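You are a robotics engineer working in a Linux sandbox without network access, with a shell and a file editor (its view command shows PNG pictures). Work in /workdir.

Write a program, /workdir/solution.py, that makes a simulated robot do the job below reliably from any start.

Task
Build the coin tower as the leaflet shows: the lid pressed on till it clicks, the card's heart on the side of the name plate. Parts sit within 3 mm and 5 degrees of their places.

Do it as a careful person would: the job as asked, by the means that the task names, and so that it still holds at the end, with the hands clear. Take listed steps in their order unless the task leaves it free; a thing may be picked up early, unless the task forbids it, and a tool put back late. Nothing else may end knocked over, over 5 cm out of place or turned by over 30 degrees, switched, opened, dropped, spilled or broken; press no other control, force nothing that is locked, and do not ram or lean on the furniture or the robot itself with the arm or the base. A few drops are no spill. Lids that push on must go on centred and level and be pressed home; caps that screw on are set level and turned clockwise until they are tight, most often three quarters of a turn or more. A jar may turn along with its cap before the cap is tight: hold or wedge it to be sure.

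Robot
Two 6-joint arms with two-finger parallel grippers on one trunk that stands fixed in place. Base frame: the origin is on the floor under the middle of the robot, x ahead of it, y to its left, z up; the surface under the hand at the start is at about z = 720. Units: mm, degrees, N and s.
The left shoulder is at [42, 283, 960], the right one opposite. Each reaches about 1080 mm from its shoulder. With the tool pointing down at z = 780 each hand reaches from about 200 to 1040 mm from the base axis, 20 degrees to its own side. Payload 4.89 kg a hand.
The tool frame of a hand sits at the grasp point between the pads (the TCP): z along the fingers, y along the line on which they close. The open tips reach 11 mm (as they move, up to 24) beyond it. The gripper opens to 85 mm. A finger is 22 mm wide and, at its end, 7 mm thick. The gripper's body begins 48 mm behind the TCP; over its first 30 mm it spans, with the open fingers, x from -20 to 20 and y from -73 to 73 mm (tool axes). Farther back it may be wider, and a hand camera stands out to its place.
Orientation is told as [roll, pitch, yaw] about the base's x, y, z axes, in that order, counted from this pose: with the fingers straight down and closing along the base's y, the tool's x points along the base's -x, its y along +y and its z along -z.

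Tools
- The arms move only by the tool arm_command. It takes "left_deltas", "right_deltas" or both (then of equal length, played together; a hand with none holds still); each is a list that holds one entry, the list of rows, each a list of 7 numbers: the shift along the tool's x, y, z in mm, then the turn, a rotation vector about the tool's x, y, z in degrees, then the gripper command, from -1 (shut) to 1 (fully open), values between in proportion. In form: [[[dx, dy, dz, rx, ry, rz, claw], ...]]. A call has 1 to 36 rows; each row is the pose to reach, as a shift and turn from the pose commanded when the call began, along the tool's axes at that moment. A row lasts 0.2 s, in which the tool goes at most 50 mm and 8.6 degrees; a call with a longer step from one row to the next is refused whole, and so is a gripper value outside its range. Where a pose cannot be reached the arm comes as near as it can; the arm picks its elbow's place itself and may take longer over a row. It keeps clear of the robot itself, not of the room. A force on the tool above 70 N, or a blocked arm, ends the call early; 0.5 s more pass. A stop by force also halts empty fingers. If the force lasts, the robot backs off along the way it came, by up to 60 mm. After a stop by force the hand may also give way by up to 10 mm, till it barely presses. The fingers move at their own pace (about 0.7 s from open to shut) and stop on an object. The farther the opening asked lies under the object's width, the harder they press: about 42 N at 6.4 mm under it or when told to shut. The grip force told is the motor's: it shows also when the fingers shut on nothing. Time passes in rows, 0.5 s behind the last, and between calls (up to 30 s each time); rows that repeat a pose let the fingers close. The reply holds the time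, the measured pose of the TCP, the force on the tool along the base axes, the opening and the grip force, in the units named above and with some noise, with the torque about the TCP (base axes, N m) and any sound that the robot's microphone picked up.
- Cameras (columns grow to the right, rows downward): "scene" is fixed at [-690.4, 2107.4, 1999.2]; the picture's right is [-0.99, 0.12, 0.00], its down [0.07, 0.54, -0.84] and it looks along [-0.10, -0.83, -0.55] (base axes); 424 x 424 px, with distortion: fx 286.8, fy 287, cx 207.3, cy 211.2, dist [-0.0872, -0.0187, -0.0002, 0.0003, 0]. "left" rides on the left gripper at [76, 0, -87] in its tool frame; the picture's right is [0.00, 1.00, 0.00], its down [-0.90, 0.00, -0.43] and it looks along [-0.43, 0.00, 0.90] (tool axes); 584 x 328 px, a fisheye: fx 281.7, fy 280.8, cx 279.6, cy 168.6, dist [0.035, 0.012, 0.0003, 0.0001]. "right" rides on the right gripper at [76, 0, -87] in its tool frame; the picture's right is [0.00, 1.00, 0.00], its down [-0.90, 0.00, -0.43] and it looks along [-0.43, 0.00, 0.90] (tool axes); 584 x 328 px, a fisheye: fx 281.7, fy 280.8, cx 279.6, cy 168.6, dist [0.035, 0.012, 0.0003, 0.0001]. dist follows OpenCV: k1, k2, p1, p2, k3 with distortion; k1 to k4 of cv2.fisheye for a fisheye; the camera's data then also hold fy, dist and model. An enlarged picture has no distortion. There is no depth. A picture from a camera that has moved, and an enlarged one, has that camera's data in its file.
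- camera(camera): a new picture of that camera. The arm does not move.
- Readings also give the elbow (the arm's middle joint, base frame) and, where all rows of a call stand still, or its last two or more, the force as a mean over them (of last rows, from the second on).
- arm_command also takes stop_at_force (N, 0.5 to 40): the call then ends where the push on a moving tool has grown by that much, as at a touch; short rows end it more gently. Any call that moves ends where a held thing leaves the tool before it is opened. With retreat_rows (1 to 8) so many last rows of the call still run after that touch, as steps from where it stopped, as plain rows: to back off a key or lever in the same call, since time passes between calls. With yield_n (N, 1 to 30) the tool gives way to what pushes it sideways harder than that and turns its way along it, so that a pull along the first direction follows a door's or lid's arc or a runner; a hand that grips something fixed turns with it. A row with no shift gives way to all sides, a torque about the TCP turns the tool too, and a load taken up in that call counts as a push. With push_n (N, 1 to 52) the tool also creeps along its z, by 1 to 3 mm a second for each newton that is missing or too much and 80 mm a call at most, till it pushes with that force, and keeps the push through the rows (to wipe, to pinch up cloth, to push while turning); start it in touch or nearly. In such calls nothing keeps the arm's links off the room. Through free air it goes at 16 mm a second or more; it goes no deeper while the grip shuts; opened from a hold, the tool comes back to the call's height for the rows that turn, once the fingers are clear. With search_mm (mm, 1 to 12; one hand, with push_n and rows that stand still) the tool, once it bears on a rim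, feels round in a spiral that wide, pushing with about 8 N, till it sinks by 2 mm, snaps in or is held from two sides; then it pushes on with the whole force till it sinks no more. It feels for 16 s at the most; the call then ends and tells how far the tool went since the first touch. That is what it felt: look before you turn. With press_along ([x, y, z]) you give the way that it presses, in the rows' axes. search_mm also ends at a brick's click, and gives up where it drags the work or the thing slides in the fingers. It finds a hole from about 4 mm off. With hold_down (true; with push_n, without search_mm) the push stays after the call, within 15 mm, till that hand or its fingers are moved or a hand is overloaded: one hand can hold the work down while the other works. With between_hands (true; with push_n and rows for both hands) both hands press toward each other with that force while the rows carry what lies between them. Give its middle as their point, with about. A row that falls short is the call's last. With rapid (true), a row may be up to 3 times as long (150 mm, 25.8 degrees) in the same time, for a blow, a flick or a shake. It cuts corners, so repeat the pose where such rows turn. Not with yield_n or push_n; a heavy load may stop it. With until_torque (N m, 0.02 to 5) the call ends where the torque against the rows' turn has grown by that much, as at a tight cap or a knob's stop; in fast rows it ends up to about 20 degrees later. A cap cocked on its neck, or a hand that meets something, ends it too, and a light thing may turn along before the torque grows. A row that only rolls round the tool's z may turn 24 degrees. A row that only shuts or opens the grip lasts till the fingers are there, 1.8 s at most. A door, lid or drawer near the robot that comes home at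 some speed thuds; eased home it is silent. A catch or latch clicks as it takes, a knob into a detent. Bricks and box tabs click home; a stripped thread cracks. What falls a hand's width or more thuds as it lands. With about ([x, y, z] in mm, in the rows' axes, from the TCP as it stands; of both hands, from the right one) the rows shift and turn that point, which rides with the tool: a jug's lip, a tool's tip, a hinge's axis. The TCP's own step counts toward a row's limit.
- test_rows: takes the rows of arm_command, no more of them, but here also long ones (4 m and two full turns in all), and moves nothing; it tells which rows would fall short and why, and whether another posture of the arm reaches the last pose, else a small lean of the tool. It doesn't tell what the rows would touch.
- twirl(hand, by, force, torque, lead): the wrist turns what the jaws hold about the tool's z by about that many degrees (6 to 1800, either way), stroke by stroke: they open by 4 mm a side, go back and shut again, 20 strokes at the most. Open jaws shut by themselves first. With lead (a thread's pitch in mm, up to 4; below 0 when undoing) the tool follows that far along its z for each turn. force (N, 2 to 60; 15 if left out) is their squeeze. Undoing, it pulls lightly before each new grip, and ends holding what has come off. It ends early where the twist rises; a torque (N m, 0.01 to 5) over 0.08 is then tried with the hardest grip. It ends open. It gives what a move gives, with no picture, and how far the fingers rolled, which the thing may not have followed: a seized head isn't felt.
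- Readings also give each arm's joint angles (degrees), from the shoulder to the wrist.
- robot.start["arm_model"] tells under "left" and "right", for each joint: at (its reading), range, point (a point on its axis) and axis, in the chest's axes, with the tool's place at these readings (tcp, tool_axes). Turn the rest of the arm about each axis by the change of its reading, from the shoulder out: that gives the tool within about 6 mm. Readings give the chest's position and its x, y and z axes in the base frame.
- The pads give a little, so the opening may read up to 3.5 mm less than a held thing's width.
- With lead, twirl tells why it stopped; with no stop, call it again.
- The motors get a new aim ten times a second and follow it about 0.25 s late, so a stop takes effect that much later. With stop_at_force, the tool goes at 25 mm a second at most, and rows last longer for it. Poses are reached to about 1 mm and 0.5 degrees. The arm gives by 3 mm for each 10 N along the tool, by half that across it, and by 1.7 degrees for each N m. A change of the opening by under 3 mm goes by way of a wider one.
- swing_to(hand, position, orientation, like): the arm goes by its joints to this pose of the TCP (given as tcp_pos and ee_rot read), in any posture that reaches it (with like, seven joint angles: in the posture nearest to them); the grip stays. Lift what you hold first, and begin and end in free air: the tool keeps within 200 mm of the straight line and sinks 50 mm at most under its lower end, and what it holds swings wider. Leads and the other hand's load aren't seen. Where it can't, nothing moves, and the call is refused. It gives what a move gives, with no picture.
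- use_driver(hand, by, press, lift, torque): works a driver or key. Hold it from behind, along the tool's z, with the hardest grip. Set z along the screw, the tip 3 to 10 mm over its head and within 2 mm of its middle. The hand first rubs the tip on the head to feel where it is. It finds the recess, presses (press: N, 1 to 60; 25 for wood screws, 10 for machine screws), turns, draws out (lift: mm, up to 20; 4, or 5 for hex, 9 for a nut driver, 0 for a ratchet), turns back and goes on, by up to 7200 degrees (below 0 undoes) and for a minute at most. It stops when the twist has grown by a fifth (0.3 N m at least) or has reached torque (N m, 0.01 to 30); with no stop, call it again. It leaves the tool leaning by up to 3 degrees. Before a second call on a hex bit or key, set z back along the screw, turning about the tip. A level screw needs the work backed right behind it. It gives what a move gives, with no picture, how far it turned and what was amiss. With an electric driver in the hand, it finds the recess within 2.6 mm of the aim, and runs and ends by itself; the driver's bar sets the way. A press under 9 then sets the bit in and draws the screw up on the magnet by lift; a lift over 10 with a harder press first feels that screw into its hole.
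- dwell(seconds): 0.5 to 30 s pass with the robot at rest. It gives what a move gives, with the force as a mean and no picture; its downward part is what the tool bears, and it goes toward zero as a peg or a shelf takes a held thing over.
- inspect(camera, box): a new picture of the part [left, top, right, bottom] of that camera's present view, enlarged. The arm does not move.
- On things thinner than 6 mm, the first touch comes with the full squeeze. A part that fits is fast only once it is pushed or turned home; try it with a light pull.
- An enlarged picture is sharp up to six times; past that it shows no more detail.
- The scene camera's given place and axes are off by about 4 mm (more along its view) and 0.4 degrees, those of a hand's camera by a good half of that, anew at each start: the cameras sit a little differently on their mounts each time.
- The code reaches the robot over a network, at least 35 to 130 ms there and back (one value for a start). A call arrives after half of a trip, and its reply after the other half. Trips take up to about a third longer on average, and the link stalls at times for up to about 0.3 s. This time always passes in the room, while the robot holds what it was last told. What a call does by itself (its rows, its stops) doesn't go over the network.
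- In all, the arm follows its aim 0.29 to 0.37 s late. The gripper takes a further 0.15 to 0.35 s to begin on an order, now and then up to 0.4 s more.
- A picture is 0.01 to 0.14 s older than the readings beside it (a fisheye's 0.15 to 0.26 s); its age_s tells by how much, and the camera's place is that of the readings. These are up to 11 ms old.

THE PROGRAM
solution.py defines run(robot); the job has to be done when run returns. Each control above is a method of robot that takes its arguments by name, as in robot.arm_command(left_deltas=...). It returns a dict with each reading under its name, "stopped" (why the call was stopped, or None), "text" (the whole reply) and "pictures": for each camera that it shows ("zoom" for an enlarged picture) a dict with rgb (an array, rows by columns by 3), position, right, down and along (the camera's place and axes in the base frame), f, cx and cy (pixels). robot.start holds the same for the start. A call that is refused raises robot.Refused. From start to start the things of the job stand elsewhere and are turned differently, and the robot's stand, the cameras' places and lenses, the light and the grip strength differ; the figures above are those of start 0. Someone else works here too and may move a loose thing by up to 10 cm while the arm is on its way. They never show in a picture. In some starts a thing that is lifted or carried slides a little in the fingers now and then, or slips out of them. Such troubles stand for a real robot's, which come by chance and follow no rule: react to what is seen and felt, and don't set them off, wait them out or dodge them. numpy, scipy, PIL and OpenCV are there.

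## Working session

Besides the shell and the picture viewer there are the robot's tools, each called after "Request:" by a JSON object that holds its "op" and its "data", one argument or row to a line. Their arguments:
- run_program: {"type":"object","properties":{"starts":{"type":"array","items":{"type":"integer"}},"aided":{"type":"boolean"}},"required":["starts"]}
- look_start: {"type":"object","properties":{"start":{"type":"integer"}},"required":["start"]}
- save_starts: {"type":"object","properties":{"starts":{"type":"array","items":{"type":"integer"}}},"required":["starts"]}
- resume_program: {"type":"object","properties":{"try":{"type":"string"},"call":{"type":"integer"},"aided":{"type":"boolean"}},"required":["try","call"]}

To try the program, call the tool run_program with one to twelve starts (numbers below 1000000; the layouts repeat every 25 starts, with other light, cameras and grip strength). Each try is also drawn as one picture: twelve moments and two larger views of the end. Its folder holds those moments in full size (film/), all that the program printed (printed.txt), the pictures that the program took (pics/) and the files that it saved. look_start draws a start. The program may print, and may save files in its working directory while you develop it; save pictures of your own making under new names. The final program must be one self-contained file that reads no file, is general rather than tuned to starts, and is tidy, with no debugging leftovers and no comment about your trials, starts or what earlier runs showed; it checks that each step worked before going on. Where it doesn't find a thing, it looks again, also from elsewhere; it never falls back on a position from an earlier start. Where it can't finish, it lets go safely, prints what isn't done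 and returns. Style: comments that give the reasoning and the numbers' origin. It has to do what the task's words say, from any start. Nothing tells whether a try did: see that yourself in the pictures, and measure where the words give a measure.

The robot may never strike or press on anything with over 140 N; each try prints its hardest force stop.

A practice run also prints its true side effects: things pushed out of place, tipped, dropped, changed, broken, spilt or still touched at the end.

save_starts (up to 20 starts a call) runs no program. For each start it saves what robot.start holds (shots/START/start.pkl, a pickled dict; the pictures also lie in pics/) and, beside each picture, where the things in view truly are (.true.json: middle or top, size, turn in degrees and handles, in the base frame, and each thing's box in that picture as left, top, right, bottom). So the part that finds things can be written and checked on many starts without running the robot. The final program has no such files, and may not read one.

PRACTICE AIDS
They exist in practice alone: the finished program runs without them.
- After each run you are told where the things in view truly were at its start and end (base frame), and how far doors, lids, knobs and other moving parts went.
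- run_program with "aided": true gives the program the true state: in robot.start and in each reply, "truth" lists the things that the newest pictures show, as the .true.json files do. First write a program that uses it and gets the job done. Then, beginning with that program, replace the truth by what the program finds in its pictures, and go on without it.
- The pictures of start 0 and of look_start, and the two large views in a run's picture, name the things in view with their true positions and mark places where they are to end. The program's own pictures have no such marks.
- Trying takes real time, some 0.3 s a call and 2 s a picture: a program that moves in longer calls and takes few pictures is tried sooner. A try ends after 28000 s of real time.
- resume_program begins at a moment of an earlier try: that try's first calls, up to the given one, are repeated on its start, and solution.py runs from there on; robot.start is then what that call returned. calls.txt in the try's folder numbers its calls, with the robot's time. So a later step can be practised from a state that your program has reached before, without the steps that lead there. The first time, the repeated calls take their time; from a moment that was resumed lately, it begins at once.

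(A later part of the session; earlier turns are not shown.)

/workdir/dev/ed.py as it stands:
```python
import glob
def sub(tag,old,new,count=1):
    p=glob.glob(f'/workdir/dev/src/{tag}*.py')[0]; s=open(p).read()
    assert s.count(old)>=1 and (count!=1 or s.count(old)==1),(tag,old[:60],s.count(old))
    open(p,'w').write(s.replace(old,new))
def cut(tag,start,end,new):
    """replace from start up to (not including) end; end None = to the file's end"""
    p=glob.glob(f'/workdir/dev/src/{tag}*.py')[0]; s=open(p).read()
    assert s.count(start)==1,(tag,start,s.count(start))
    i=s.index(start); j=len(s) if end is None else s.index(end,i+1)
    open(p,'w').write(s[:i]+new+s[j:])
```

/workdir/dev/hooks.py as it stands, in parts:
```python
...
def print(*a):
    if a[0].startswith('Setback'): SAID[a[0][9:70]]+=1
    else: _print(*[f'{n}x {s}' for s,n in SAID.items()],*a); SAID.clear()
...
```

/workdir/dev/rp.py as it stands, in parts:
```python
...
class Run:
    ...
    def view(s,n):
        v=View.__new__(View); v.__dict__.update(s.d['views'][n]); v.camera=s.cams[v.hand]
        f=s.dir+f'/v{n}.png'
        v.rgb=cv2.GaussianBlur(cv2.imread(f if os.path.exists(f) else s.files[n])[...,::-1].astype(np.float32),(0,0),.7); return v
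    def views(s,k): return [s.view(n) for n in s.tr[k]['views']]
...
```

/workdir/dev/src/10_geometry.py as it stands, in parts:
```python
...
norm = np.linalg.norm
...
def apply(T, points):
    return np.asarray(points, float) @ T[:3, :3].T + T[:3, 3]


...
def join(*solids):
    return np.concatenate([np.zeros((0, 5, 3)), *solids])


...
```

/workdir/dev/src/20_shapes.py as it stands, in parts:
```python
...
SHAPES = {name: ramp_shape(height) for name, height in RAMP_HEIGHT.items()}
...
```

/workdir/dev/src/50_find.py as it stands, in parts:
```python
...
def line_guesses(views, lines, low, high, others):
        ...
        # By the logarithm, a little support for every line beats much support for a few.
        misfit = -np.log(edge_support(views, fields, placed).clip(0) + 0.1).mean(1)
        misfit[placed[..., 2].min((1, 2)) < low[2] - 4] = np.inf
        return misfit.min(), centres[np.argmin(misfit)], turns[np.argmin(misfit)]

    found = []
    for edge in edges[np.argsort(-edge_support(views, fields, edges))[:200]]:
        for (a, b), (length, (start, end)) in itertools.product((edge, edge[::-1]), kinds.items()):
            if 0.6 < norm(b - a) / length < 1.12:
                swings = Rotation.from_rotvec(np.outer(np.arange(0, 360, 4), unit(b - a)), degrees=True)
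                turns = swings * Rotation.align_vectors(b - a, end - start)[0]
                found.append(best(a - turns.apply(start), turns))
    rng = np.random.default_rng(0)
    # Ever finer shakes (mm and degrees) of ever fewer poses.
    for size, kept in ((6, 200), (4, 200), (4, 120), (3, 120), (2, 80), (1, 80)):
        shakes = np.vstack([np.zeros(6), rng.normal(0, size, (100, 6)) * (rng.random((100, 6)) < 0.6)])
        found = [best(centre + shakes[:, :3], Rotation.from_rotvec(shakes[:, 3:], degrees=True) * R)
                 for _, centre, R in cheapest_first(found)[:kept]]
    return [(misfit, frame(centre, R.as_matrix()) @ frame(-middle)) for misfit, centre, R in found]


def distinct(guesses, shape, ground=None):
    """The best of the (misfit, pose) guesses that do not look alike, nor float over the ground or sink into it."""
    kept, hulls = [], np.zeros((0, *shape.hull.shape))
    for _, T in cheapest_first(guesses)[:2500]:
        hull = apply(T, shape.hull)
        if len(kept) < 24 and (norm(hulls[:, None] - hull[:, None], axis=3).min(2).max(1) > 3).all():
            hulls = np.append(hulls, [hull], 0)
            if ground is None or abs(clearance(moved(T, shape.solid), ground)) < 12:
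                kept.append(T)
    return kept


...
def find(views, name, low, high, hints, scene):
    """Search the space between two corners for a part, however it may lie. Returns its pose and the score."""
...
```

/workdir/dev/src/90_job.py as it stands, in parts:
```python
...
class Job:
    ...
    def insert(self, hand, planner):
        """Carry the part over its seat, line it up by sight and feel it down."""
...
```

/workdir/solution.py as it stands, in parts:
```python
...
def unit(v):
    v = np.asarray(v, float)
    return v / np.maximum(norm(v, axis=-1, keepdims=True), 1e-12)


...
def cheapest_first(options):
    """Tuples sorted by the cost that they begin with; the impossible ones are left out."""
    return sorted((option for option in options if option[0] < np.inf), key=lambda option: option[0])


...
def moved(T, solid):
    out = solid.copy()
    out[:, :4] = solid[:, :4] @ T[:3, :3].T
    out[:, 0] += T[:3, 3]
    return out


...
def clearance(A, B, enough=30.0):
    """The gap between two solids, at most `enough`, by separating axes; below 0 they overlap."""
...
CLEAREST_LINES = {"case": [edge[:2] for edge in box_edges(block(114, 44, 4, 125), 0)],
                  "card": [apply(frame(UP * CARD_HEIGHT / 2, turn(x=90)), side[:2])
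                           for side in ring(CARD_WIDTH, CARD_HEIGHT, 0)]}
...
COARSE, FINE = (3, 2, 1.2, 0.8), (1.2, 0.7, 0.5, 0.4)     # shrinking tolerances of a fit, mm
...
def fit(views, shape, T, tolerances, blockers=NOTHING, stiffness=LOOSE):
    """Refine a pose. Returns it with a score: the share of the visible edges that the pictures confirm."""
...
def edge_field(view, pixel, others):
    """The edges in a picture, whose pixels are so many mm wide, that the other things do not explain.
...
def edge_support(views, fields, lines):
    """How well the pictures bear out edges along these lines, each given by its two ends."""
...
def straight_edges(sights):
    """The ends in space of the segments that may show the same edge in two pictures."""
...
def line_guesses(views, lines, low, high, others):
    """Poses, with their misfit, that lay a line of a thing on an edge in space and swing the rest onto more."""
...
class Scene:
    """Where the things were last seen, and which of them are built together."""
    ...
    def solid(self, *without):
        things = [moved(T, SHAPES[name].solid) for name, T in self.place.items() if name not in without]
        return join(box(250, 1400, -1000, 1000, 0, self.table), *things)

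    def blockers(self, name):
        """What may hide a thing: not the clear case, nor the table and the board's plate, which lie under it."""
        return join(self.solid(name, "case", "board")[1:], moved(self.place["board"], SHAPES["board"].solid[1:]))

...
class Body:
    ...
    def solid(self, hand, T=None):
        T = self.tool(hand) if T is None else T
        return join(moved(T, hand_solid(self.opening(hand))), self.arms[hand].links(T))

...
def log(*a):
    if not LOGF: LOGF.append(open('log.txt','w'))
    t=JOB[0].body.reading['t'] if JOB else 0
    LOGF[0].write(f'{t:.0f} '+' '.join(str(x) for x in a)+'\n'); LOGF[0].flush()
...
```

Request:
{"op": "run_program", "data": {
  "starts": [113,115,117,118,120,103]
}}

```text
start 113: the program ran to its end; ended at 765 s after 260 calls; force stops 0; side effects: none; picture: runs/022_start113/film.png
truly, at the start (base frame, mm): red coin ramp middle [681.0, 211.0, 754.0], turned 77.0 degrees; yellow coin ramp middle [649.0, -338.0, 769.0], turned 69.0 degrees; blue coin ramp middle [479.0, 226.0, 762.0], turned -18.0 degrees; clear case middle [379.0, -26.0, 787.0], turned 111.0 degrees; heart card middle [600.0, -295.0, 782.0], turned -84.0 degrees; slotted lid middle [626.0, -101.0, 741.0], turned -84.0 degrees; coin tower leaflet middle [831.0, -64.0, 853.0], turned -92.0 degrees; grey job board middle [570.0, -60.0, 736.0], turned -90.0 degrees; coin tower base middle [505.0, -60.0, 798.0], turned -90.0 degrees
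truly, at the end (base frame, mm): red coin ramp middle [505.0, 12.0, 784.0], turned -90.0 degrees; yellow coin ramp middle [504.0, -32.0, 799.0], turned 90.0 degrees; blue coin ramp middle [505.0, 12.0, 837.0], turned -89.0 degrees; clear case middle [505.0, -10.0, 821.0], turned 90.0 degrees; heart card middle [506.0, -126.0, 804.0], turned -90.0 degrees; slotted lid middle [505.0, -10.0, 893.0], turned 90.0 degrees
truly, parts that move: brown mailer left outer wall turns from 90 (shut) to 0 (open) degrees: -0 at the start, -0 to -0 on the way, -0 at the end; brown mailer left inner wall turns from 90 (shut) to 0 (open) degrees: 0 at the start, 0 to 0 on the way, 0 at the end
The coin tower is built.
100.5 red yel blu[1.0 1.6] 2.0 cas lid 13.6 car[0.9 1.8] cpu 75

start 115: the program ran to its end; ended at 1108 s after 365 calls; force stops 0; side effects: none; picture: runs/022_start115/film.png
truly, at the start (base frame, mm): red coin ramp middle [527.0, 117.0, 754.0], turned -162.0 degrees; yellow coin ramp middle [427.0, -243.0, 750.0], turned 115.0 degrees; blue coin ramp middle [687.0, 100.0, 762.0], turned -19.0 degrees; clear case middle [399.0, 213.0, 742.0], turned -89.0 degrees; heart card middle [650.0, -295.0, 782.0], turned -84.0 degrees; slotted lid middle [672.0, -169.0, 741.0], turned 96.0 degrees; grey job board middle [620.0, -60.0, 736.0], turned -90.0 degrees; coin tower base middle [555.0, -60.0, 798.0], turned -90.0 degrees; coin tower leaflet middle [888.0, 44.0, 853.0], turned -92.0 degrees
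truly, at the end (base frame, mm): red coin ramp middle [555.0, 12.0, 784.0], turned -91.0 degrees; yellow coin ramp middle [554.0, -32.0, 799.0], turned 89.0 degrees; blue coin ramp middle [555.0, 12.0, 837.0], turned -90.0 degrees; clear case middle [554.0, -10.0, 821.0], turned 89.0 degrees; heart card middle [552.0, -126.0, 804.0], turned -91.0 degrees; slotted lid middle [554.0, -11.0, 893.0], turned -91.0 degrees
truly, parts that move: brown mailer left lid wing turns from 90 (shut) to 0 (open) degrees: 0 at the start, 0 to 0 on the way, 0 at the end; brown mailer left outer wall turns from 90 (shut) to 0 (open) degrees: -0 at the start, -0 to -0 on the way, -0 at the end; brown mailer left inner wall turns from 90 (shut) to 0 (open) degrees: 0 at the start, 0 to 0 on the way, 0 at the end
1x the yellow slipped out of the fingers. 1x the blue slipped out of the fingers. The coin tower is built.
100.4 red pass pass yel pass 54.7 blu pass 6.0 cas lid 13.1 car cpu 100

start 117: the program ran to its end; ended at 813 s after 275 calls; force stops 0; side effects: none; picture: runs/022_start117/film.png
truly, at the start (base frame, mm): red coin ramp middle [801.0, 257.0, 754.0], turned 58.0 degrees; yellow coin ramp middle [701.0, -254.0, 769.0], turned 26.0 degrees; blue coin ramp middle [790.0, 106.0, 762.0], turned -86.0 degrees; clear case middle [527.0, 260.0, 742.0], turned -78.0 degrees; heart card middle [800.0, -195.0, 782.0], turned -84.0 degrees; slotted lid middle [822.0, -58.0, 741.0], turned -138.0 degrees; coin tower base middle [705.0, 40.0, 798.0], turned -90.0 degrees; grey job board middle [770.0, 40.0, 736.0], turned -90.0 degrees
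truly, at the end (base frame, mm): red coin ramp middle [704.0, 113.0, 784.0], turned -90.0 degrees; yellow coin ramp middle [705.0, 69.0, 799.0], turned 90.0 degrees; blue coin ramp middle [704.0, 113.0, 837.0], turned -90.0 degrees; clear case middle [705.0, 91.0, 821.0], turned -90.0 degrees; heart card middle [705.0, -25.0, 804.0], turned -90.0 degrees; slotted lid middle [705.0, 91.0, 893.0], turned 90.0 degrees
truly, parts that move: brown mailer front wall turns from 90 (shut) to 0 (open) degrees: 0 at the start, 0 to 0 on the way, 0 at the end; brown mailer left inner wall turns from 90 (shut) to 0 (open) degrees: 0 at the start, 0 to 0 on the way, 0 at the end
The coin tower is built.
101.0 red 70.9 yel blu pass cas lid 12.6 car cpu 76

start 118: the program ran to its end; ended at 886 s after 292 calls; force stops 0; side effects: none; picture: runs/022_start118/film.png
truly, at the start (base frame, mm): red coin ramp middle [486.0, 364.0, 735.0], turned 93.0 degrees; yellow coin ramp middle [600.0, -114.0, 769.0], turned -68.0 degrees; blue coin ramp middle [716.0, 289.0, 762.0], turned 122.0 degrees; clear case middle [414.0, 125.0, 742.0], turned -113.0 degrees; heart card middle [700.0, -145.0, 782.0], turned -84.0 degrees; slotted lid middle [738.0, 99.0, 741.0], turned 103.0 degrees; coin tower base middle [605.0, 90.0, 798.0], turned -90.0 degrees; grey job board middle [670.0, 90.0, 736.0], turned -90.0 degrees
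truly, at the end (base frame, mm): red coin ramp middle [602.0, 161.0, 784.0], turned -94.0 degrees; yellow coin ramp middle [600.0, 117.0, 799.0], turned 87.0 degrees; blue coin ramp middle [602.0, 161.0, 837.0], turned -93.0 degrees; clear case middle [601.0, 139.0, 821.0], turned 87.0 degrees; heart card middle [594.0, 24.0, 804.0], turned -93.0 degrees; slotted lid middle [601.0, 139.0, 892.0], turned 87.0 degrees
truly, parts that move: brown mailer front wall turns from 90 (shut) to 0 (open) degrees: 0 at the start, 0 to 0 on the way, 0 at the end; brown mailer back wall turns from 90 (shut) to 0 (open) degrees: -0 at the start, -0 to -0 on the way, -0 at the end; brown mailer lid turns from 90 (shut) to 0 (open) degrees: -0 at the start, -0 to -0 on the way, -0 at the end; brown mailer tuck flap turns from 90 (shut) to 0 (open) degrees: -0 at the start, -0 to -0 on the way, -0 at the end; brown mailer left outer wall turns from 90 (shut) to 0 (open) degrees: -0 at the start, -0 to -0 on the way, -0 at the end
The coin tower is built.
pass red yel 54.9 blu[0.4 2.2] pass cas lid car[1.5 0.3] cpu 80

start 120: the program ran to its end; ended at 778 s after 256 calls; force stops 0; side effects: none; picture: runs/022_start120/film.png
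truly, at the start (base frame, mm): red coin ramp middle [536.0, 351.0, 754.0], turned -99.0 degrees; yellow coin ramp middle [528.0, -81.0, 769.0], turned -85.0 degrees; blue coin ramp middle [422.0, 40.0, 750.0], turned -170.0 degrees; clear case middle [443.0, 262.0, 787.0], turned 82.0 degrees; heart card middle [650.0, -145.0, 782.0], turned -84.0 degrees; slotted lid middle [682.0, -29.0, 741.0], turned -108.0 degrees; coin tower base middle [555.0, 90.0, 798.0], turned -90.0 degrees; grey job board middle [620.0, 90.0, 736.0], turned -90.0 degrees; coin tower leaflet middle [888.0, 127.0, 853.0], turned -91.0 degrees
truly, at the end (base frame, mm): red coin ramp middle [554.0, 163.0, 784.0], turned -89.0 degrees; yellow coin ramp middle [554.0, 119.0, 799.0], turned 90.0 degrees; blue coin ramp middle [553.0, 162.0, 837.0], turned -90.0 degrees; clear case middle [553.0, 140.0, 821.0], turned -90.0 degrees; heart card middle [553.0, 25.0, 804.0], turned -90.0 degrees; slotted lid middle [554.0, 140.0, 893.0], turned 90.0 degrees
truly, parts that move: brown mailer front wall turns from 90 (shut) to 0 (open) degrees: 0 at the start, 0 to 0 on the way, 0 at the end; brown mailer left inner wall turns from 90 (shut) to 0 (open) degrees: 0 at the start, 0 to 0 on the way, 0 at the end
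The coin tower is built.
100.6 red 70.4 yel blu cas lid 13.1 car cpu 72

start 103: the program ran to its end; ended at 814 s after 274 calls; force stops 0; side effects: none; picture: runs/022_start103/film.png
truly, at the start (base frame, mm): red coin ramp middle [679.0, 254.0, 754.0], turned 81.0 degrees; yellow coin ramp middle [597.0, -197.0, 769.0], turned 94.0 degrees; blue coin ramp middle [721.0, -110.0, 762.0], turned 39.0 degrees; clear case middle [728.0, 382.0, 799.0], turned -53.0 degrees; heart card middle [650.0, -145.0, 782.0], turned -84.0 degrees; slotted lid middle [433.0, -140.0, 736.0], turned -26.0 degrees; coin tower base middle [555.0, 90.0, 798.0], turned -90.0 degrees; grey job board middle [620.0, 90.0, 736.0], turned -90.0 degrees; coin tower leaflet middle [879.0, 79.0, 853.0], turned -94.0 degrees
truly, at the end (base frame, mm): red coin ramp middle [555.0, 161.0, 784.0], turned -89.0 degrees; yellow coin ramp middle [554.0, 117.0, 799.0], turned 91.0 degrees; blue coin ramp middle [554.0, 161.0, 837.0], turned -90.0 degrees; clear case middle [555.0, 139.0, 821.0], turned 90.0 degrees; heart card middle [555.0, 23.0, 804.0], turned -90.0 degrees; slotted lid middle [555.0, 139.0, 893.0], turned 90.0 degrees
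1x the case is not where it was seen. The coin tower is built.
99.9 red yel blu cas lid 12.6 car cpu 83
```

View /workdir/runs/022_start118/film.png

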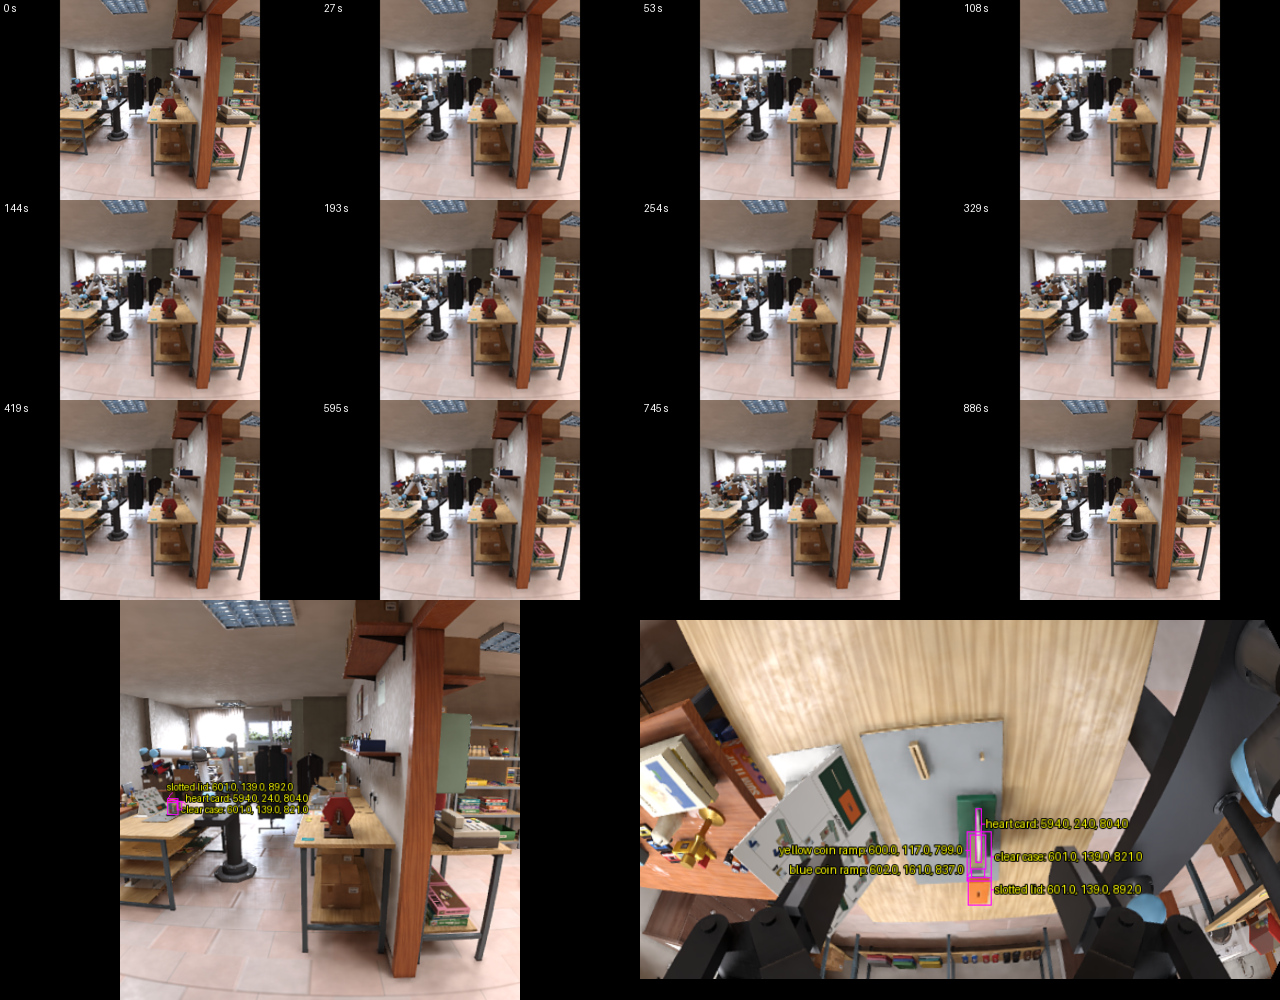

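```bash
cd /workdir; grep -h "lower:\|feel_in\|insert:\|MISFIT" runs/022_start118/log.txt | cut -c1-200; echo; grep -h "lower:\|feel_in\|insert:\|MISFIT" runs/022_start115/log.txt | cut -c1-200; grep -B6 -A3 SETBACK runs/022_start103/log.txt | cut -c1-220
```

```text
185   insert:feel r rel[1.7 -0.5 112.3][-0.2 -0.2 -0.0] w29.9 F[0.5 0.6 -0.1] 
203   lower:feel r rel[0.1 -0.8 59.5][0.2 -0.1 -0.1] w29.9 F[3.8 -0.2 1.8] 
209   lower:feel r rel[0.2 -1.2 7.0][-0.2 0.2 -0.1] w29.9 F[1.6 1.8 1.5] 
212   lower:feel r rel[0.8 -1.5 0.8][0.0 0.3 -0.1] w29.9 F[0.6 0.8 0.1] row 8 (right hand): FORCE
240 MISFIT red [0.3 0.3] True
302   insert:feel l rel[-0.6 -0.7 82.1][-0.2 -0.1 -0.3] w30.0 F[-0.6 0.1 -0.9] 
329   lower:feel l rel[0.1 0.6 29.2][0.2 -0.2 0.3] w30.0 F[-2.1 3.3 0.7] 
333   lower:feel l rel[-0.9 -0.3 0.2][0.6 -0.1 0.2] w30.0 F[-1.5 1.5 1.3] row 19 (left hand): FORCE
360 MISFIT yellow [0.5 0.5] True
422   insert:feel l rel[-0.2 -0.4 66.4][0.2 0.1 -0.2] w29.8 F[0.2 1.1 -0.9] 
448   lower:feel l rel[-0.3 -0.9 54.9][0.2 0.4 0.2] w29.8 F[2.5 -0.3 0.3] row 11 (left hand): FORCE
472   feel_in:press l  w29.8 F[1.3 1.8 5.2] 
474   lower:feel l rel[-1.2 -1.8 0.6][-0.3 0.0 -1.5] w29.8 F[-1.8 1.8 1.1] row 7 (left hand): FORCE
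502 MISFIT blue [0.4 2.2] True
615   insert:feel l rel[0.6 -1.0 123.5][-0.4 -0.1 -0.1] w44.0 F[-0.7 0.2 -0.7] 
642   lower:feel l rel[1.3 1.1 69.2][-0.0 0.0 0.2] w44.0 F[0.0 0.0 -1.2] 
648   lower:feel l rel[1.7 1.6 18.8][0.4 0.1 -0.3] w44.0 F[0.2 -0.4 -1.5] 
652   lower:feel l rel[-0.0 -0.1 1.1][-0.2 0.4 0.1] w44.0 F[-0.4 3.3 -1.6] row 12 (left hand): FORCE
680 MISFIT case [1.0 0.1] True
721   insert:feel l rel[0.8 0.8 16.0][0.0 -0.0 -0.0] w48.0 F[0.7 -0.2 -0.9] 
745   lower:feel l rel[-0.7 0.6 0.5][0.2 -0.1 0.1] w48.0 F[-0.2 -0.3 0.1] row 14 (left hand): FORCE
783 MISFIT lid [1.0 0.3] True
827   insert:feel r rel[0.0 0.9 24.2][0.2 -0.2 -0.1] w4.0 F[-0.2 -0.2 -0.7] 
847   lower:feel r rel[-0.8 0.9 0.3][-0.1 0.1 0.1] w4.0 F[-1.3 0.0 0.9] row 16 (right hand): FORCE
878 MISFIT card [1.5 0.3] True

175   insert:feel l rel[-0.7 -0.7 113.7][-0.0 -0.0 -0.1] w30.0 F[0.6 0.4 -0.7] 
199   lower:feel l rel[0.5 -0.1 100.4][0.3 -0.1 0.0] w30.0 F[-0.1 0.2 0.4] row 11 (left hand): FORCE
208   feel_in:press l  w30.0 F[0.4 0.3 0.7] 
212   lower:feel l rel[-0.5 -0.5 0.6][-0.2 -0.1 0.0] w30.0 F[0.1 0.5 1.8] row 17 (left hand): FORCE
246 MISFIT red [0.4 0.6] True
412   insert:feel l rel[-0.4 -0.1 82.5][-0.1 0.1 -0.1] w29.9 F[-0.2 -0.3 -0.3] 
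441   lower:feel l rel[0.2 -0.2 27.7][-0.0 0.1 -0.0] w29.9 F[-0.5 -3.8 1.5] 
446   lower:feel l rel[1.2 0.9 0.7][-0.0 0.1 0.4] w29.9 F[0.1 -0.8 0.4] row 19 (left hand): FORCE
479 MISFIT yellow [0.7 0.4] True
637   insert:feel r rel[0.0 -1.2 66.9][0.2 0.4 -0.1] w29.7 F[0.1 0.2 0.1] 
664   lower:feel r rel[-0.1 0.0 54.7][-0.1 -0.4 0.1] w29.7 F[0.8 0.4 -0.5] row 11 (right hand): FORCE
686   feel_in:press r  w29.7 F[-0.4 -1.5 6.0] 
688   lower:feel r rel[1.4 0.7 0.6][-0.0 -0.3 -0.2] w29.7 F[0.3 -0.9 2.1] row 6 (right hand): FORCE
719 MISFIT blue [1.2 0.5] True
819   insert:feel r rel[0.1 -0.4 122.5][0.1 -0.2 0.1] w43.8 F[0.8 0.3 -1.3] 
845   lower:feel r rel[1.3 -0.4 70.6][-0.2 0.2 0.1] w43.8 F[0.2 0.4 -1.4] 
851   lower:feel r rel[2.4 0.8 18.0][0.3 -0.3 -0.4] w43.8 F[-0.5 0.7 -0.9] 
854   lower:feel r rel[0.6 -0.3 6.0][0.2 0.3 0.1] w43.8 F[-2.3 -0.7 1.6] row 11 (right hand): FORCE
857   feel_in:press r  w43.8 F[-3.4 -0.8 5.4] row 14 (right hand): it sank and bears again, or is held from two sides
859   lower:feel r rel[-0.1 -0.0 0.7][0.0 0.0 -0.2] w43.8 F[0.1 -0.3 0.2] row 8 (right hand): FORCE
887 MISFIT case [0.9 0.3] True
946   insert:feel r rel[-0.4 -1.3 15.9][0.0 0.1 0.1] w48.0 F[0.7 0.3 -0.3] 
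968   lower:feel r rel[-0.4 0.9 -0.2][0.1 -0.2 0.2] w48.0 F[0.5 0.2 1.8] row 14 (right hand): FORCE
996 MISFIT lid [0.5 0.4] True
1039   insert:feel r rel[-0.7 -0.2 23.6][0.1 -0.1 -0.2] w3.8 F[0.3 -0.4 0.8] 
1058   lower:feel r rel[-1.6 1.5 13.1][0.2 0.1 -0.1] w3.8 F[-0.4 0.1 0.8] row 11 (right hand): FORCE
1064   feel_in:press r  w3.8 F[-2.0 -0.9 6.6] row 25 (right hand): it sank and bears again, or is held from two sides
1066   lower:feel r rel[0.1 0.1 0.3][0.2 -0.0 -0.1] w3.8 F[0.8 0.9 9.0] 
1101 MISFIT card [0.6 0.2] True
455 #51 take_stock:fit base v61-62 0.67  d [-1.9 1.5 -0.2][0.8 -0.1 -0.0] 0s
455 #52 take_stock:fit case v61-62 0.44  d [-1.9 -0.0 1.7][0.0 2.5 -0.3] 0s
455 #53 take_stock:fit lid v61-62 0.77  d [0.6 -0.1 -0.1][-0.1 -0.1 -0.1] 0s
455 #54 take_stock:fit card v61-62 0.77  d [-1.5 0.1 -0.3][0.0 0.7 0.1] 0s
465 #55 locate:find case v63-64 0.21 [351.5 138.3 860.7][-115.9 119.2 -21.9] d [-29.8 7.7 147.5][-139.3 2.7 7.4] 2s
465    collar [2.3 2.6]
465 SETBACK the case is not where it was seen locate < install
474 #56 take_stock:fit base v65-66 0.67  d [-1.7 1.6 -0.0][0.8 -0.1 -0.0] 0s
474 #57 take_stock:fit lid v65-66 0.76  d [0.3 -0.2 0.1][-0.1 -0.1 -0.1] 0s
474 #58 take_stock:fit card v65-66 0.68  d [5.1 -1.1 -0.3][-0.7 -2.0 -0.3] 0s
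```

```bash
cd /workdir; grep -h "case" runs/022_start103/log.txt | head -20 | cut -c1-200; cat dev/rp.py; grep -h "search:find case" runs/0{15,17,18,20,21,22}_*/log.txt | awk '$2 ~ /^#[0-9]$/ {print $6}' | sort | tr '\n' ' '
```

```text
67 #5 search:find case v0-3 0.40 [953.5 -179.8 778.0][-26.7 -34.6 82.3] d [320.7 397.7 24.6][7.7 -59.6 165.6] 5s
67 #12 take_stock:fit case v12-13 0.20  d [1.8 0.4 0.3][0.7 -1.4 -1.1] 0s
129 #15 search:find case v14-17 0.42 [290.9 91.4 731.0][-22.4 11.1 -89.7] d [243.7 564.1 370.4][-19.4 88.5 -150.7] 3s
249 #27 take_stock:fit case v31-32 0.43  d [-1.1 0.1 3.0][-0.2 2.7 -0.2] 0s
345 #40 take_stock:fit case v46-47 0.43  d [-1.0 -0.2 1.0][-0.1 3.0 -0.3] 0s
455 #52 take_stock:fit case v61-62 0.44  d [-1.9 -0.0 1.7][0.0 2.5 -0.3] 0s
465 #55 locate:find case v63-64 0.21 [351.5 138.3 860.7][-115.9 119.2 -21.9] d [-29.8 7.7 147.5][-139.3 2.7 7.4] 2s
465 SETBACK the case is not where it was seen locate < install
488 #59 search:find case v67-70 0.59 [729.3 382.4 732.3][0.1 -0.5 -52.7] d [-243.5 174.8 -21.4][0.5 -0.3 37.3] 5s
500 #60 locate:find case v71-72 0.75 [728.3 382.4 731.9][0.2 0.0 -52.7] d [-0.5 -0.9 -0.4][-0.2 0.5 0.0] 3s
500 PLAN case left w44 [0.0 0.0 120.0][0.0 180.0 0.0] P
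510 #61 grasp:fit case v71-73 0.75  d [-0.0 -0.0 -0.1][-0.1 0.0 0.0] 0s
510 #62 confirmed case [73] 0.83
533 #63 confirmed case [74] 0.81
552 #64 measure_held:best_fit case v75-79 0.65  d [0.0 -1.2 0.9][-0.7 -0.2 0.2] 4s
552 OFFSET case [0.3 1.8 0.0]
603 #67 in_place:best_fit case v80-83 0.60  d [0.6 1.0 1.0][-0.1 0.2 180.0] 1s
603 MISFIT case [1.0 0.1] True
603 DONE case
678 #76 measure_tower:best_fit case v90-94 0.73  d [-0.1 0.8 -0.5][-0.0 -0.0 -0.2] 0s
from dbg import *
class Run:
    def __init__(s,name):
        s.dir=glob.glob(f'/workdir/runs/*{name}')[-1] if not os.path.isdir(f'/workdir/runs/{name}') else f'/workdir/runs/{name}'
        s.d=pickle.load(open(s.dir+'/trace.pkl','rb')); s.tr=s.d['trace']; s.files=sorted(glob.glob(s.dir+'/pics/*_zoom.png'),key=lambda f:int(os.path.basename(f).split('_')[0])); s.cams={}
        for h,(seat,g) in s.d['cams'].items(): c=s.cams[h]=Camera(None); c.seat,c.gains=seat,g
    def view(s,n):
        v=View.__new__(View); v.__dict__.update(s.d['views'][n]); v.camera=s.cams[v.hand]
        f=s.dir+f'/v{n}.png'
        v.rgb=cv2.GaussianBlur(cv2.imread(f if os.path.exists(f) else s.files[n])[...,::-1].astype(np.float32),(0,0),.7); return v
    def views(s,k): return [s.view(n) for n in s.tr[k]['views']]
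    def redo(s,k):
        e=s.tr[k]; V=s.views(k); return globals()[e['f']](V[0] if e['f']=='confirmed' else V,e['name'] if e['f']=='find' else SHAPES[e['name']],*e['a'],**e['k'])
def upright(v,im):
    u=v.pose[:3,:3].T@UP; k=int(round(np.degrees(np.arctan2(u[0],-u[1]))/90))%4
    return np.ascontiguousarray(np.rot90(im,k))
def pics(V,items=(),size=390,cols=4,out='/tmp/o.png'):
    ims=[]
    for i,v in enumerate(V):
        im=upright(v,draw(v,items[i] if items and isinstance(items[0],list) else items)); sc=size/max(im.shape[:2]); im=cv2.resize(im,None,fx=sc,fy=sc,interpolation=cv2.INTER_AREA)
        c=np.zeros((size,size,3),np.uint8); c[:im.shape[0],:im.shape[1]]=im[:size,:size]; cv2.putText(c,f'{v.n}{v.hand[0]}',(3,14),0,.5,(0,255,255),1,cv2.LINE_AA); ims.append(c)
    cols=min(cols,len(ims))
    while len(ims)%cols: ims.append(ims[0]*0)
    cv2.imwrite(out,np.vstack([np.hstack(ims[i:i+cols]) for i in range(0,len(ims),cols)]))
if __name__=='__main__':
    # rp.py RUN  k[,k..] (trace entries drawn on the first one's views)  |  v3,4,5
    r=Run(sys.argv[1]); a=sys.argv[2]; size=int(sys.argv[3]) if len(sys.argv)>3 else 390; cols=int(sys.argv[4]) if len(sys.argv)>4 else 4
    if a[0]=='v': pics([r.view(int(n)) for n in a[1:].split(',')],(),size,cols)
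    else:
        ks=[int(k) for k in a.split(',')]; pics(r.views(ks[0]),[(SHAPES[r.tr[k]['name']],r.tr[k]['r'][0]) for k in ks if r.tr[k]['r'][0] is not None],size,cols)
0.36 0.36 0.36 0.39 0.40 0.42 0.46 0.50 0.50 0.50 0.52 0.53 0.54 0.54 0.55 0.55 0.56 0.56 0.56 0.56 0.56 0.56 0.57 0.57 0.58 0.58 0.58 0.59 0.59 0.60 0.60 0.62 0.62 0.62 0.63 0.63 0.63 0.65 0.68 0.69 0.69 0.69 0.69 0.70 0.70 0.72 0.72 
```

```bash
cd /workdir; python3 dev/rp.py 022_start103 v0,1,2,3 600 2
```

```text
(no output)
```

View /tmp/o.png

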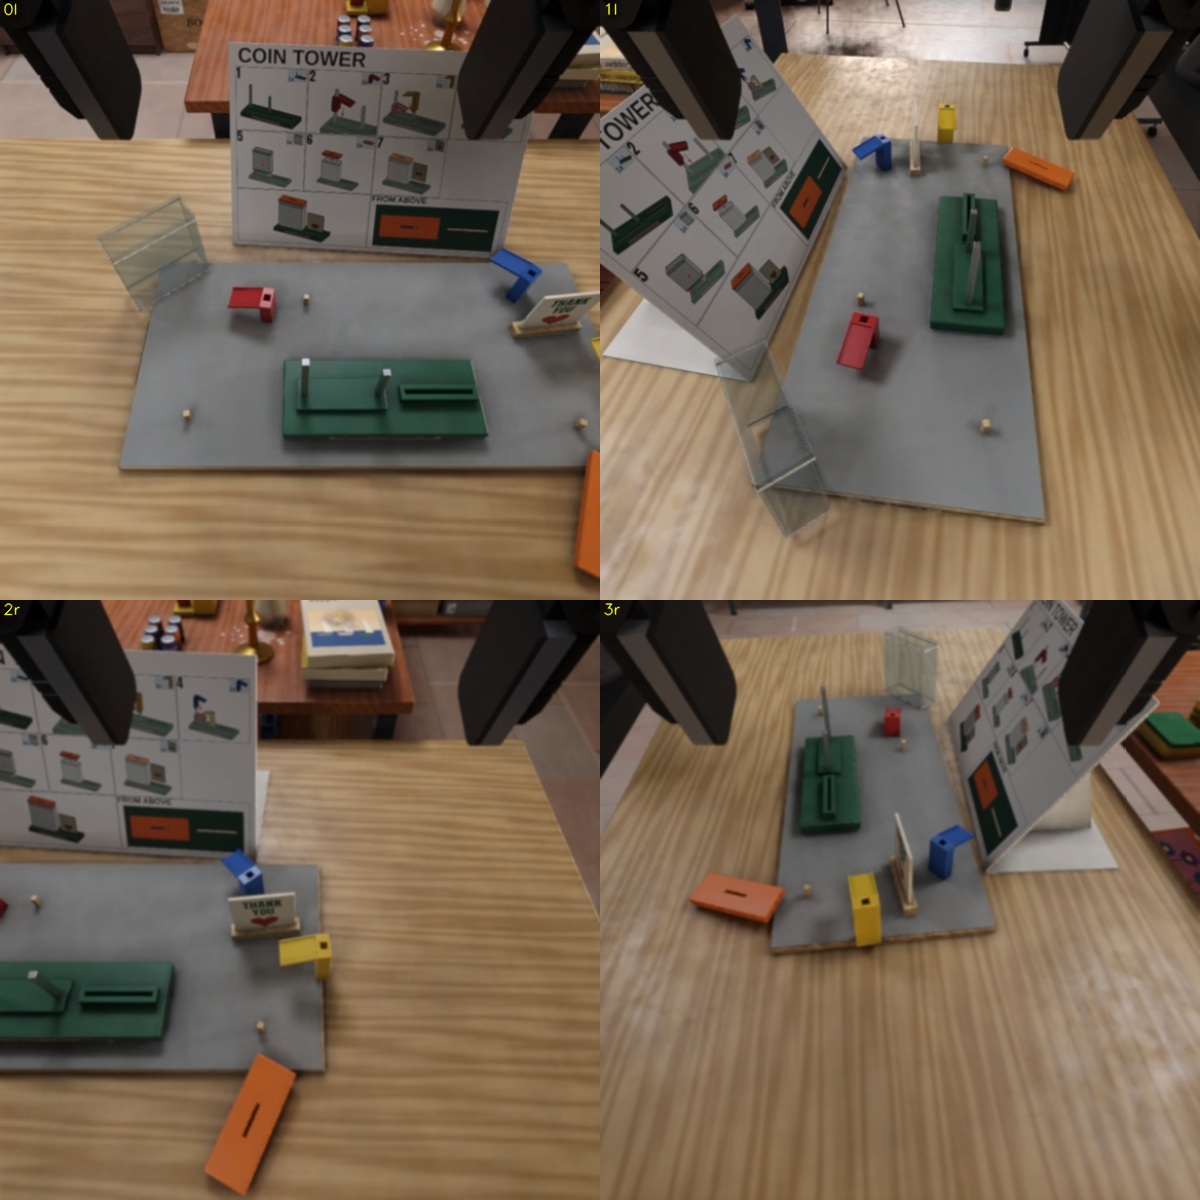

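```bash
cd /workdir; cat > /tmp/c1.py <<'EOF'
import sys; sys.path.insert(0,'/workdir/dev')
from rp import *
for d in sorted(glob.glob('/workdir/runs/0[12]*_start*')):
    if not os.path.exists(d+'/trace.pkl') or d.split('/')[-1]<'015': continue
    try: r=Run(d.split('/')[-1])
    except Exception as e: print(d,e); continue
    loc=[e for e in r.tr if e['name']=='case' and e['by']=='locate' and e['r'][1]>0.45]
    if not loc: continue
    true=apply(loc[0]['r'][0],SHAPES['case'].centre); out=[]
    for e in r.tr:
        if e is loc[0]: break
        if e['name']=='case' and e['r'][0] is not None:
            dist=norm(apply(e['r'][0],SHAPES['case'].centre)-true)
            out.append(f"{e['by'][0]}{e['r'][1]:.2f}"+('' if dist<15 else f'X{dist:.0f}'))
    print(d.split('/')[-1],' '.join(out),f"| {loc[0]['r'][1]:.2f}")
EOF
python3 /tmp/c1.py
```

```text
015_start0 s0.58 t0.54 t0.53 t0.59 t0.58 t0.62 | 0.66
015_start16 s0.60 t0.59 t0.60 t0.60 t0.65 | 0.76
015_start18 s0.69 t0.68 t0.68 t0.68 t0.67 | 0.77
015_start23 s0.42 t0.45 t0.47 t0.45 t0.47 | 0.49
015_start7 s0.50 t0.45 t0.46 t0.46 t0.46 t0.45 | 0.62
015_start9 s0.59 t0.60 t0.59 t0.59 t0.55 t0.60 | 0.62
016_start10 s0.55 t0.60 t0.61 t0.61 t0.61 t0.60 t0.59 t0.60 t0.61 t0.62 t0.61 t0.60 t0.61 | 0.68
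016_start11 s0.51 t0.54 t0.55 t0.57 t0.54 t0.54 t0.55 t0.54 t0.54 t0.54 t0.56 | 0.67
016_start12 s0.63 t0.65 t0.65 t0.64 t0.66 t0.63 t0.65 t0.66 | 0.60
016_start13 s0.62 t0.53 t0.55 t0.52 t0.53 t0.51 t0.53 t0.53 t0.51 t0.52 t0.54 t0.54 t0.52 | 0.79
016_start14 s0.62 t0.62 t0.61 t0.60 t0.59 t0.61 t0.61 t0.61 | 0.74
016_start17 s0.70 t0.68 t0.69 t0.69 t0.68 t0.70 t0.69 t0.68 t0.68 t0.70 | 0.80
016_start5 s0.58 t0.55 t0.57 t0.55 t0.55 t0.55 t0.56 t0.57 t0.55 t0.56 t0.55 | 0.61
016_start6 s0.53 t0.54 t0.55 t0.55 t0.55 t0.55 t0.54 t0.56 | 0.66
017_start1 s0.69 t0.67 t0.66 t0.68 t0.66 | 0.78
017_start19 s0.59 t0.60 t0.59 t0.60 t0.58 | 0.63
017_start2 s0.50X78 t0.51X79 t0.51X79 t0.22X81 s0.62 t0.59 | 0.73
017_start20 s0.55 t0.56 t0.54 t0.53 t0.59 | 0.68
017_start21 s0.56 t0.63 t0.63 t0.64 t0.63 | 0.77
017_start22 s0.46 t0.46 t0.51 t0.47 t0.49 | 0.69
017_start24 s0.63 t0.61 t0.64 t0.63 t0.60 | 0.79
017_start5 s0.56 t0.58 t0.57 t0.55 t0.57 t0.55 t0.55 t0.59 | 0.61
018_start100 s0.68 t0.65 t0.68 t0.69 t0.63 | 0.71
018_start101 s0.60 t0.60 t0.61 t0.58 t0.61 | 0.69
018_start102 s0.52 t0.52 t0.51 t0.51 t0.51 | 0.64
018_start103 s0.36X624 t0.23X623 s0.58 t0.54 t0.54 t0.55 t0.55 | 0.74
018_start104 s0.72 t0.66 t0.70 t0.66 t0.67 | 0.84
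018_start105 s0.65 t0.71 t0.71 t0.72 t0.73 t0.73 | 0.69
018_start106 s0.50 t0.55 t0.56 t0.54 t0.53 t0.54 t0.53 | 0.64
018_start107 s0.56 t0.55 t0.55 t0.56 t0.55 t0.55 | 0.64
018_start108 s0.57 t0.57 t0.56 t0.56 t0.55 t0.56 | 0.69
018_start109 s0.72 t0.69 t0.69 t0.70 t0.69 | 0.81
018_start110 s0.53 t0.60 t0.58 t0.58 t0.59 t0.60 | 0.70
018_start111 s0.58 t0.59 t0.61 t0.61 t0.60 | 0.66
020_start109 s0.70 t0.70 t0.69 t0.69 t0.70 t0.69 | 0.73
020_start112 s0.56 t0.55 t0.55 t0.55 t0.53 t0.54 | 0.70
020_start113 s0.62 t0.55 t0.56 t0.57 t0.57 t0.56 | 0.72
020_start115 s0.36X287 t0.37X284 t0.36X284 s0.65 t0.66 t0.66 t0.66 t0.67 | 0.76
021_start112 s0.56 t0.53 t0.54 t0.53 t0.53 | 0.67
021_start114 s0.69 t0.65 t0.65 t0.65 t0.64 | 0.76
021_start116 s0.62 t0.63 t0.63 t0.64 t0.62 t0.64 t0.65 | 0.69
021_start117 s0.69 t0.68 t0.67 t0.67 t0.66 | 0.72
021_start118 s0.63 t0.53 t0.55 t0.53 t0.52 | 0.74
021_start119 s0.58 t0.57 t0.58 t0.59 t0.59 | 0.76
021_start120 s0.56 t0.56 t0.58 t0.56 t0.58 | 0.66
021_start121 s0.54 t0.59 t0.58 t0.60 t0.60 | 0.68
021_start122 s0.55 t0.58 t0.58 t0.55 t0.55 | 0.71
021_start123 s0.57 t0.62 t0.63 t0.61 t0.62 | 0.73
021_start124 s0.39 t0.40 t0.40 t0.40 t0.39 | 0.69
022_start103 s0.40X595 t0.20X595 s0.42X500 t0.43X500 t0.43X501 t0.44X500 l0.21X432 s0.59 | 0.75
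022_start113 s0.62 t0.57 t0.57 t0.57 t0.57 | 0.75
022_start115 s0.36X287 s0.66 t0.66 t0.67 t0.68 t0.68 t0.65 | 0.65
022_start117 s0.70 t0.67 t0.66 t0.68 t0.66 | 0.75
022_start118 s0.63 t0.61 t0.60 t0.60 t0.62 | 0.79
022_start120 s0.54 t0.58 t0.58 t0.58 t0.59 | 0.67
```

```bash
cd /workdir; cat > /tmp/c2.py <<'EOF'
import sys; sys.path.insert(0,'/workdir/dev')
from rp import *
import solution as S
for run,k in (('022_start103',5),('022_start103',15),('022_start115',5),('018_start103',5),('020_start115',5)):
    r=Run(run); e=r.tr[k]; V=r.views(k)
    true=[e for e in r.tr if e['name']=='case' and e['by']=='locate' and e['r'][1]>0.45][0]['r'][0]
    sc=Scene(); sc.table=r.d['table']; sc.place=dict(e['place']); sh=SHAPES['case']
    low,high,hints=e['a']
    print(run,k,'true score',fit(V,sh,true,COARSE,sc.blockers('case'))[1], 'found',e['r'][1], 'ground',clearance(moved(true,sh.solid),sc.solid('case')),clearance(moved(e['r'][0],sh.solid),sc.solid('case')))
    others={o:T for o,T in sc.place.items() if o!='case'}
    lines=np.array(CLEAREST_LINES['case'],float)
    G=cheapest_first(line_guesses(V,lines,low,high,others))
    c=apply(true,sh.centre)
    print([(i,round(m,2),round(norm(apply(T,sh.centre)-c))) for i,(m,T) in enumerate(G) if i<4 or norm(apply(T,sh.centre)-c)<60])
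    pixels = [norm(view.eye - (low + high) / 2) / view.f for view in V]
    fields = [edge_field(view, pixel, others) for view, pixel in zip(V, pixels)]
    L=apply(true,lines); sup=edge_support(V,fields,L); print('true misfit',-np.log(sup.clip(0)+.1).mean(),np.round(sup*100))
    edges = straight_edges(map(segment_sights, V, fields, pixels))
    lengths = norm(edges[:, 1] - edges[:, 0], axis=1)
    edges = edges[(lengths > 35) & (lengths < 140) & ((edges > low - 4) & (edges < high)).all((1, 2))]
    edges=edges[np.argsort(-edge_support(V, fields, edges))]
    def on(ed):
        return min(norm(np.cross(ed-a,unit(b-a)),axis=1).max() for a,b in L)
    print(len(edges),[(i,round(on(ed),1),round(norm(ed[1]-ed[0]))) for i,ed in enumerate(edges) if on(ed)<6 and norm(ed.mean(0)-c)<100])
EOF
python3 /tmp/c2.py
```

```text
022_start103 5 true score 0.5927907923790533 found 0.40007152727016176 ground 0.3380513639402247 0.7295268909643084
[(0, np.float64(0.68), 725), (1, np.float64(0.73), 622), (2, np.float64(0.76), 666), (3, np.float64(0.76), 701), (64, np.float64(1.11), 46), (66, np.float64(1.11), 46)]
true misfit 0.3689673715770961 [24. 63. 51. 73. 77. 42. 85. 55. 79. 87. 55. 50.]
75 [(46, np.float64(0.5), 59)]
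022_start103 15 true score 0.5970550266217348 found 0.41756348115258857 ground 0.3380513639402247 -3.5644033927383703
[(0, np.float64(0.81), 494), (1, np.float64(0.85), 538), (2, np.float64(0.85), 562), (3, np.float64(0.89), 549), (22, np.float64(1.21), 39), (32, np.float64(1.26), 41), (45, np.float64(1.32), 31), (49, np.float64(1.33), 56), (60, np.float64(1.4), 40), (69, np.float64(1.51), 32), (72, np.float64(1.53), 23)]
true misfit 0.3426810983178829 [39. 73. 50. 83. 43. 57. 70. 95. 76. 63. 27. 95.]
39 []
022_start115 5 true score 0.663272327692089 found 0.3575900593572489 ground -1.3113597380320812 1.7450537924275364
[(0, np.float64(0.35), 468), (1, np.float64(0.35), 469), (2, np.float64(0.36), 469), (3, np.float64(0.37), 469), (74, np.float64(0.68), 8), (75, np.float64(0.68), 9), (77, np.float64(0.69), 9)]
true misfit 0.8432144137078108 [ 21.  -3. 216.  85.  66.  47.  35.  45.   8.  51.   2.  31.]
119 [(19, np.float64(3.2), 113), (20, np.float64(3.8), 112), (21, np.float64(4.6), 112), (40, np.float64(4.5), 70)]
018_start103 5 true score 0.570904642761454 found 0.3646293097835061 ground 1.1045156677438728 -4.475049611812665
[(0, np.float64(0.77), 623), (1, np.float64(0.77), 588), (2, np.float64(0.78), 380), (3, np.float64(0.81), 611), (66, np.float64(1.12), 46), (68, np.float64(1.12), 45), (72, np.float64(1.13), 49), (75, np.float64(1.14), 57)]
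true misfit 0.3605200550089995 [51. 80. 22. 60. 41. 75. 73. 79. 52. 53. 89. 77.]
78 [(47, np.float64(0.6), 67)]
020_start115 5 true score 0.6523455253505739 found 0.3646645192818243 ground -0.07583410475172059 2.2333189813888294
[(0, np.float64(0.36), 469), (1, np.float64(0.36), 469), (2, np.float64(0.36), 470), (3, np.float64(0.37), 469), (68, np.float64(0.66), 8), (72, np.float64(0.66), 8), (74, np.float64(0.67), 8)]
true misfit 0.7952086813547572 [ 27.  -5. 217.  83.  75.  52.  36.  49.  11.  49.   3.  32.]
120 [(13, np.float64(5.9), 92), (16, np.float64(2.6), 113), (17, np.float64(2.7), 113), (18, np.float64(2.6), 113)]
```

```bash
cd /workdir; cat > dev/bfind.py <<'EOF'
# benchmark of the wide search for case and card on recorded runs
import sys,os; os.environ['OMP_NUM_THREADS']='1'; os.environ['OPENBLAS_NUM_THREADS']='1'
sys.path.insert(0,'/workdir/dev')
from rp import *
import time, multiprocessing as mp
cv2.setNumThreads(1)
def cases():
    for d in sorted(glob.glob('/workdir/runs/0*_start*')):
        n=d.split('/')[-1]
        if not os.path.exists(d+'/trace.pkl') or n<'015' or n.startswith('019'): continue
        r=Run(n)
        for k,e in enumerate(r.tr):
            if e['f']=='find' and e['by']=='search' and (e['name']=='case' or e['name']=='card' and k>10): yield n,k
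def one(a):
    n,k=a; r=Run(n); e=r.tr[k]; V=r.views(k); name=e['name']; sh=SHAPES[name]
    sc=Scene(); sc.table=r.d['table']; sc.place={a:b for a,b in e['place'].items() if b is not None}
    later=[x for x in r.tr[k:] if x['name']==name and x['by']=='locate' and x['r'][1]>0.45]
    if not later: return None
    true,ts=fit(V,sh,later[0]['r'][0],COARSE,sc.blockers(name))
    if ts<0.3: return None
    t=time.process_time(); T,s=find(V,name,*e['a'][:2],[],sc)
    d=norm(apply(T,sh.centre)-apply(true,sh.centre)) if s else 999
    return n,k,name,round(ts,2),round(s,2),round(d),time.process_time()-t
if __name__=='__main__':
    with mp.Pool(2) as p: R=[x for x in p.map(one,list(cases()),1) if x]
    bad=[x for x in R if x[5]>15]
    for x in bad: print(*x[:6])
    print(len(R),'bad',len(bad),'mean time',np.mean([x[6] for x in R]),'max',max(x[6] for x in R))
EOF
head -5 dev/dbg.py; time python3 dev/bfind.py; grep -h "take_stock:fit" runs/0{15,17,18,21,22}_*/log.txt | awk '{n[$4]++; if($6<0.47 && $6>=0.36) m[$4]++} END{for(k in n) print k,n[k],m[k]}'
```

```text
import pickle,glob,os,time,sys
for _f in sorted(glob.glob('/workdir/dev/src/*.py')): exec(compile(open(_f).read(),_f,'exec'))
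np.set_printoptions(precision=2,suppress=True,linewidth=170)
def load(path):
    d=pickle.load(open(path,'rb')); cams={h:Camera(None) for h in HANDS}; out=[]
016_start10 178 card 0.39 0.75 288
016_start11 149 card 0.43 0.75 288
016_start12 150 card 0.47 0.7 204
016_start13 134 case 0.65 0.44 190
016_start13 181 card 0.46 0.79 147
016_start14 141 card 0.55 0.61 205
016_start14 148 card 0.45 0.58 245
016_start17 217 card 0.48 0.69 371
016_start6 170 card 0.51 0.63 293
016_start6 186 card 0.38 0.67 293
018_start103 5 case 0.57 0.36 625
020_start109 82 case 0.58 0.39 26
020_start115 5 case 0.65 0.35 466
021_start120 92 card 0.68 0.41 196
022_start103 5 case 0.59 0.4 596
022_start103 15 case 0.6 0.42 501
022_start115 5 case 0.66 0.34 466
148 bad 17 mean time 3.8109691033243216 max 6.13444932
base 339 
lid 237 
red 43 
yellow 97 
card 304 
case 188 15
blue 143 9
real	4m55.130s
user	9m34.554s
sys	0m2.764s
```

```bash
cd /workdir; sed -i 's/bad=\[x for x in R if x\[5\]>15\]/bad=[x for x in R if x[5]>15 and x[4]<max(x[3],0.5)]/' dev/bfind.py; cat > /tmp/e4.py <<'EOF'
import sys; sys.path.insert(0,'/workdir/dev')
from ed import *
sub('50','if 0.6 < norm(b - a) / length < 1.12:','if 0.35 < norm(b - a) / length < 1.12:')
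sub('50','((6, 200), (4, 200), (4, 120), (3, 120), (2, 80), (1, 80))','((6, 300), (4, 300), (4, 200), (3, 200), (2, 150), (1, 150))')
sub('50','if len(kept) < 24 and','if len(kept) < 60 and')
EOF
python3 /tmp/e4.py; time timeout 575 python3 dev/bfind.py
```

```text
016_start13 134 case 0.65 0.44 190
016_start5 5 case 0.55 0.34 301
020_start115 5 case 0.65 0.37 472
021_start120 92 card 0.68 0.46 452
021_start124 5 case 0.56 0.4 545
022_start103 5 case 0.59 0.4 596
022_start103 15 case 0.6 0.42 501
022_start115 5 case 0.66 0.34 465
148 bad 8 mean time 5.894563548270271 max 9.472173511999998
real	7m30.657s
user	14m41.700s
sys	0m4.113s
```

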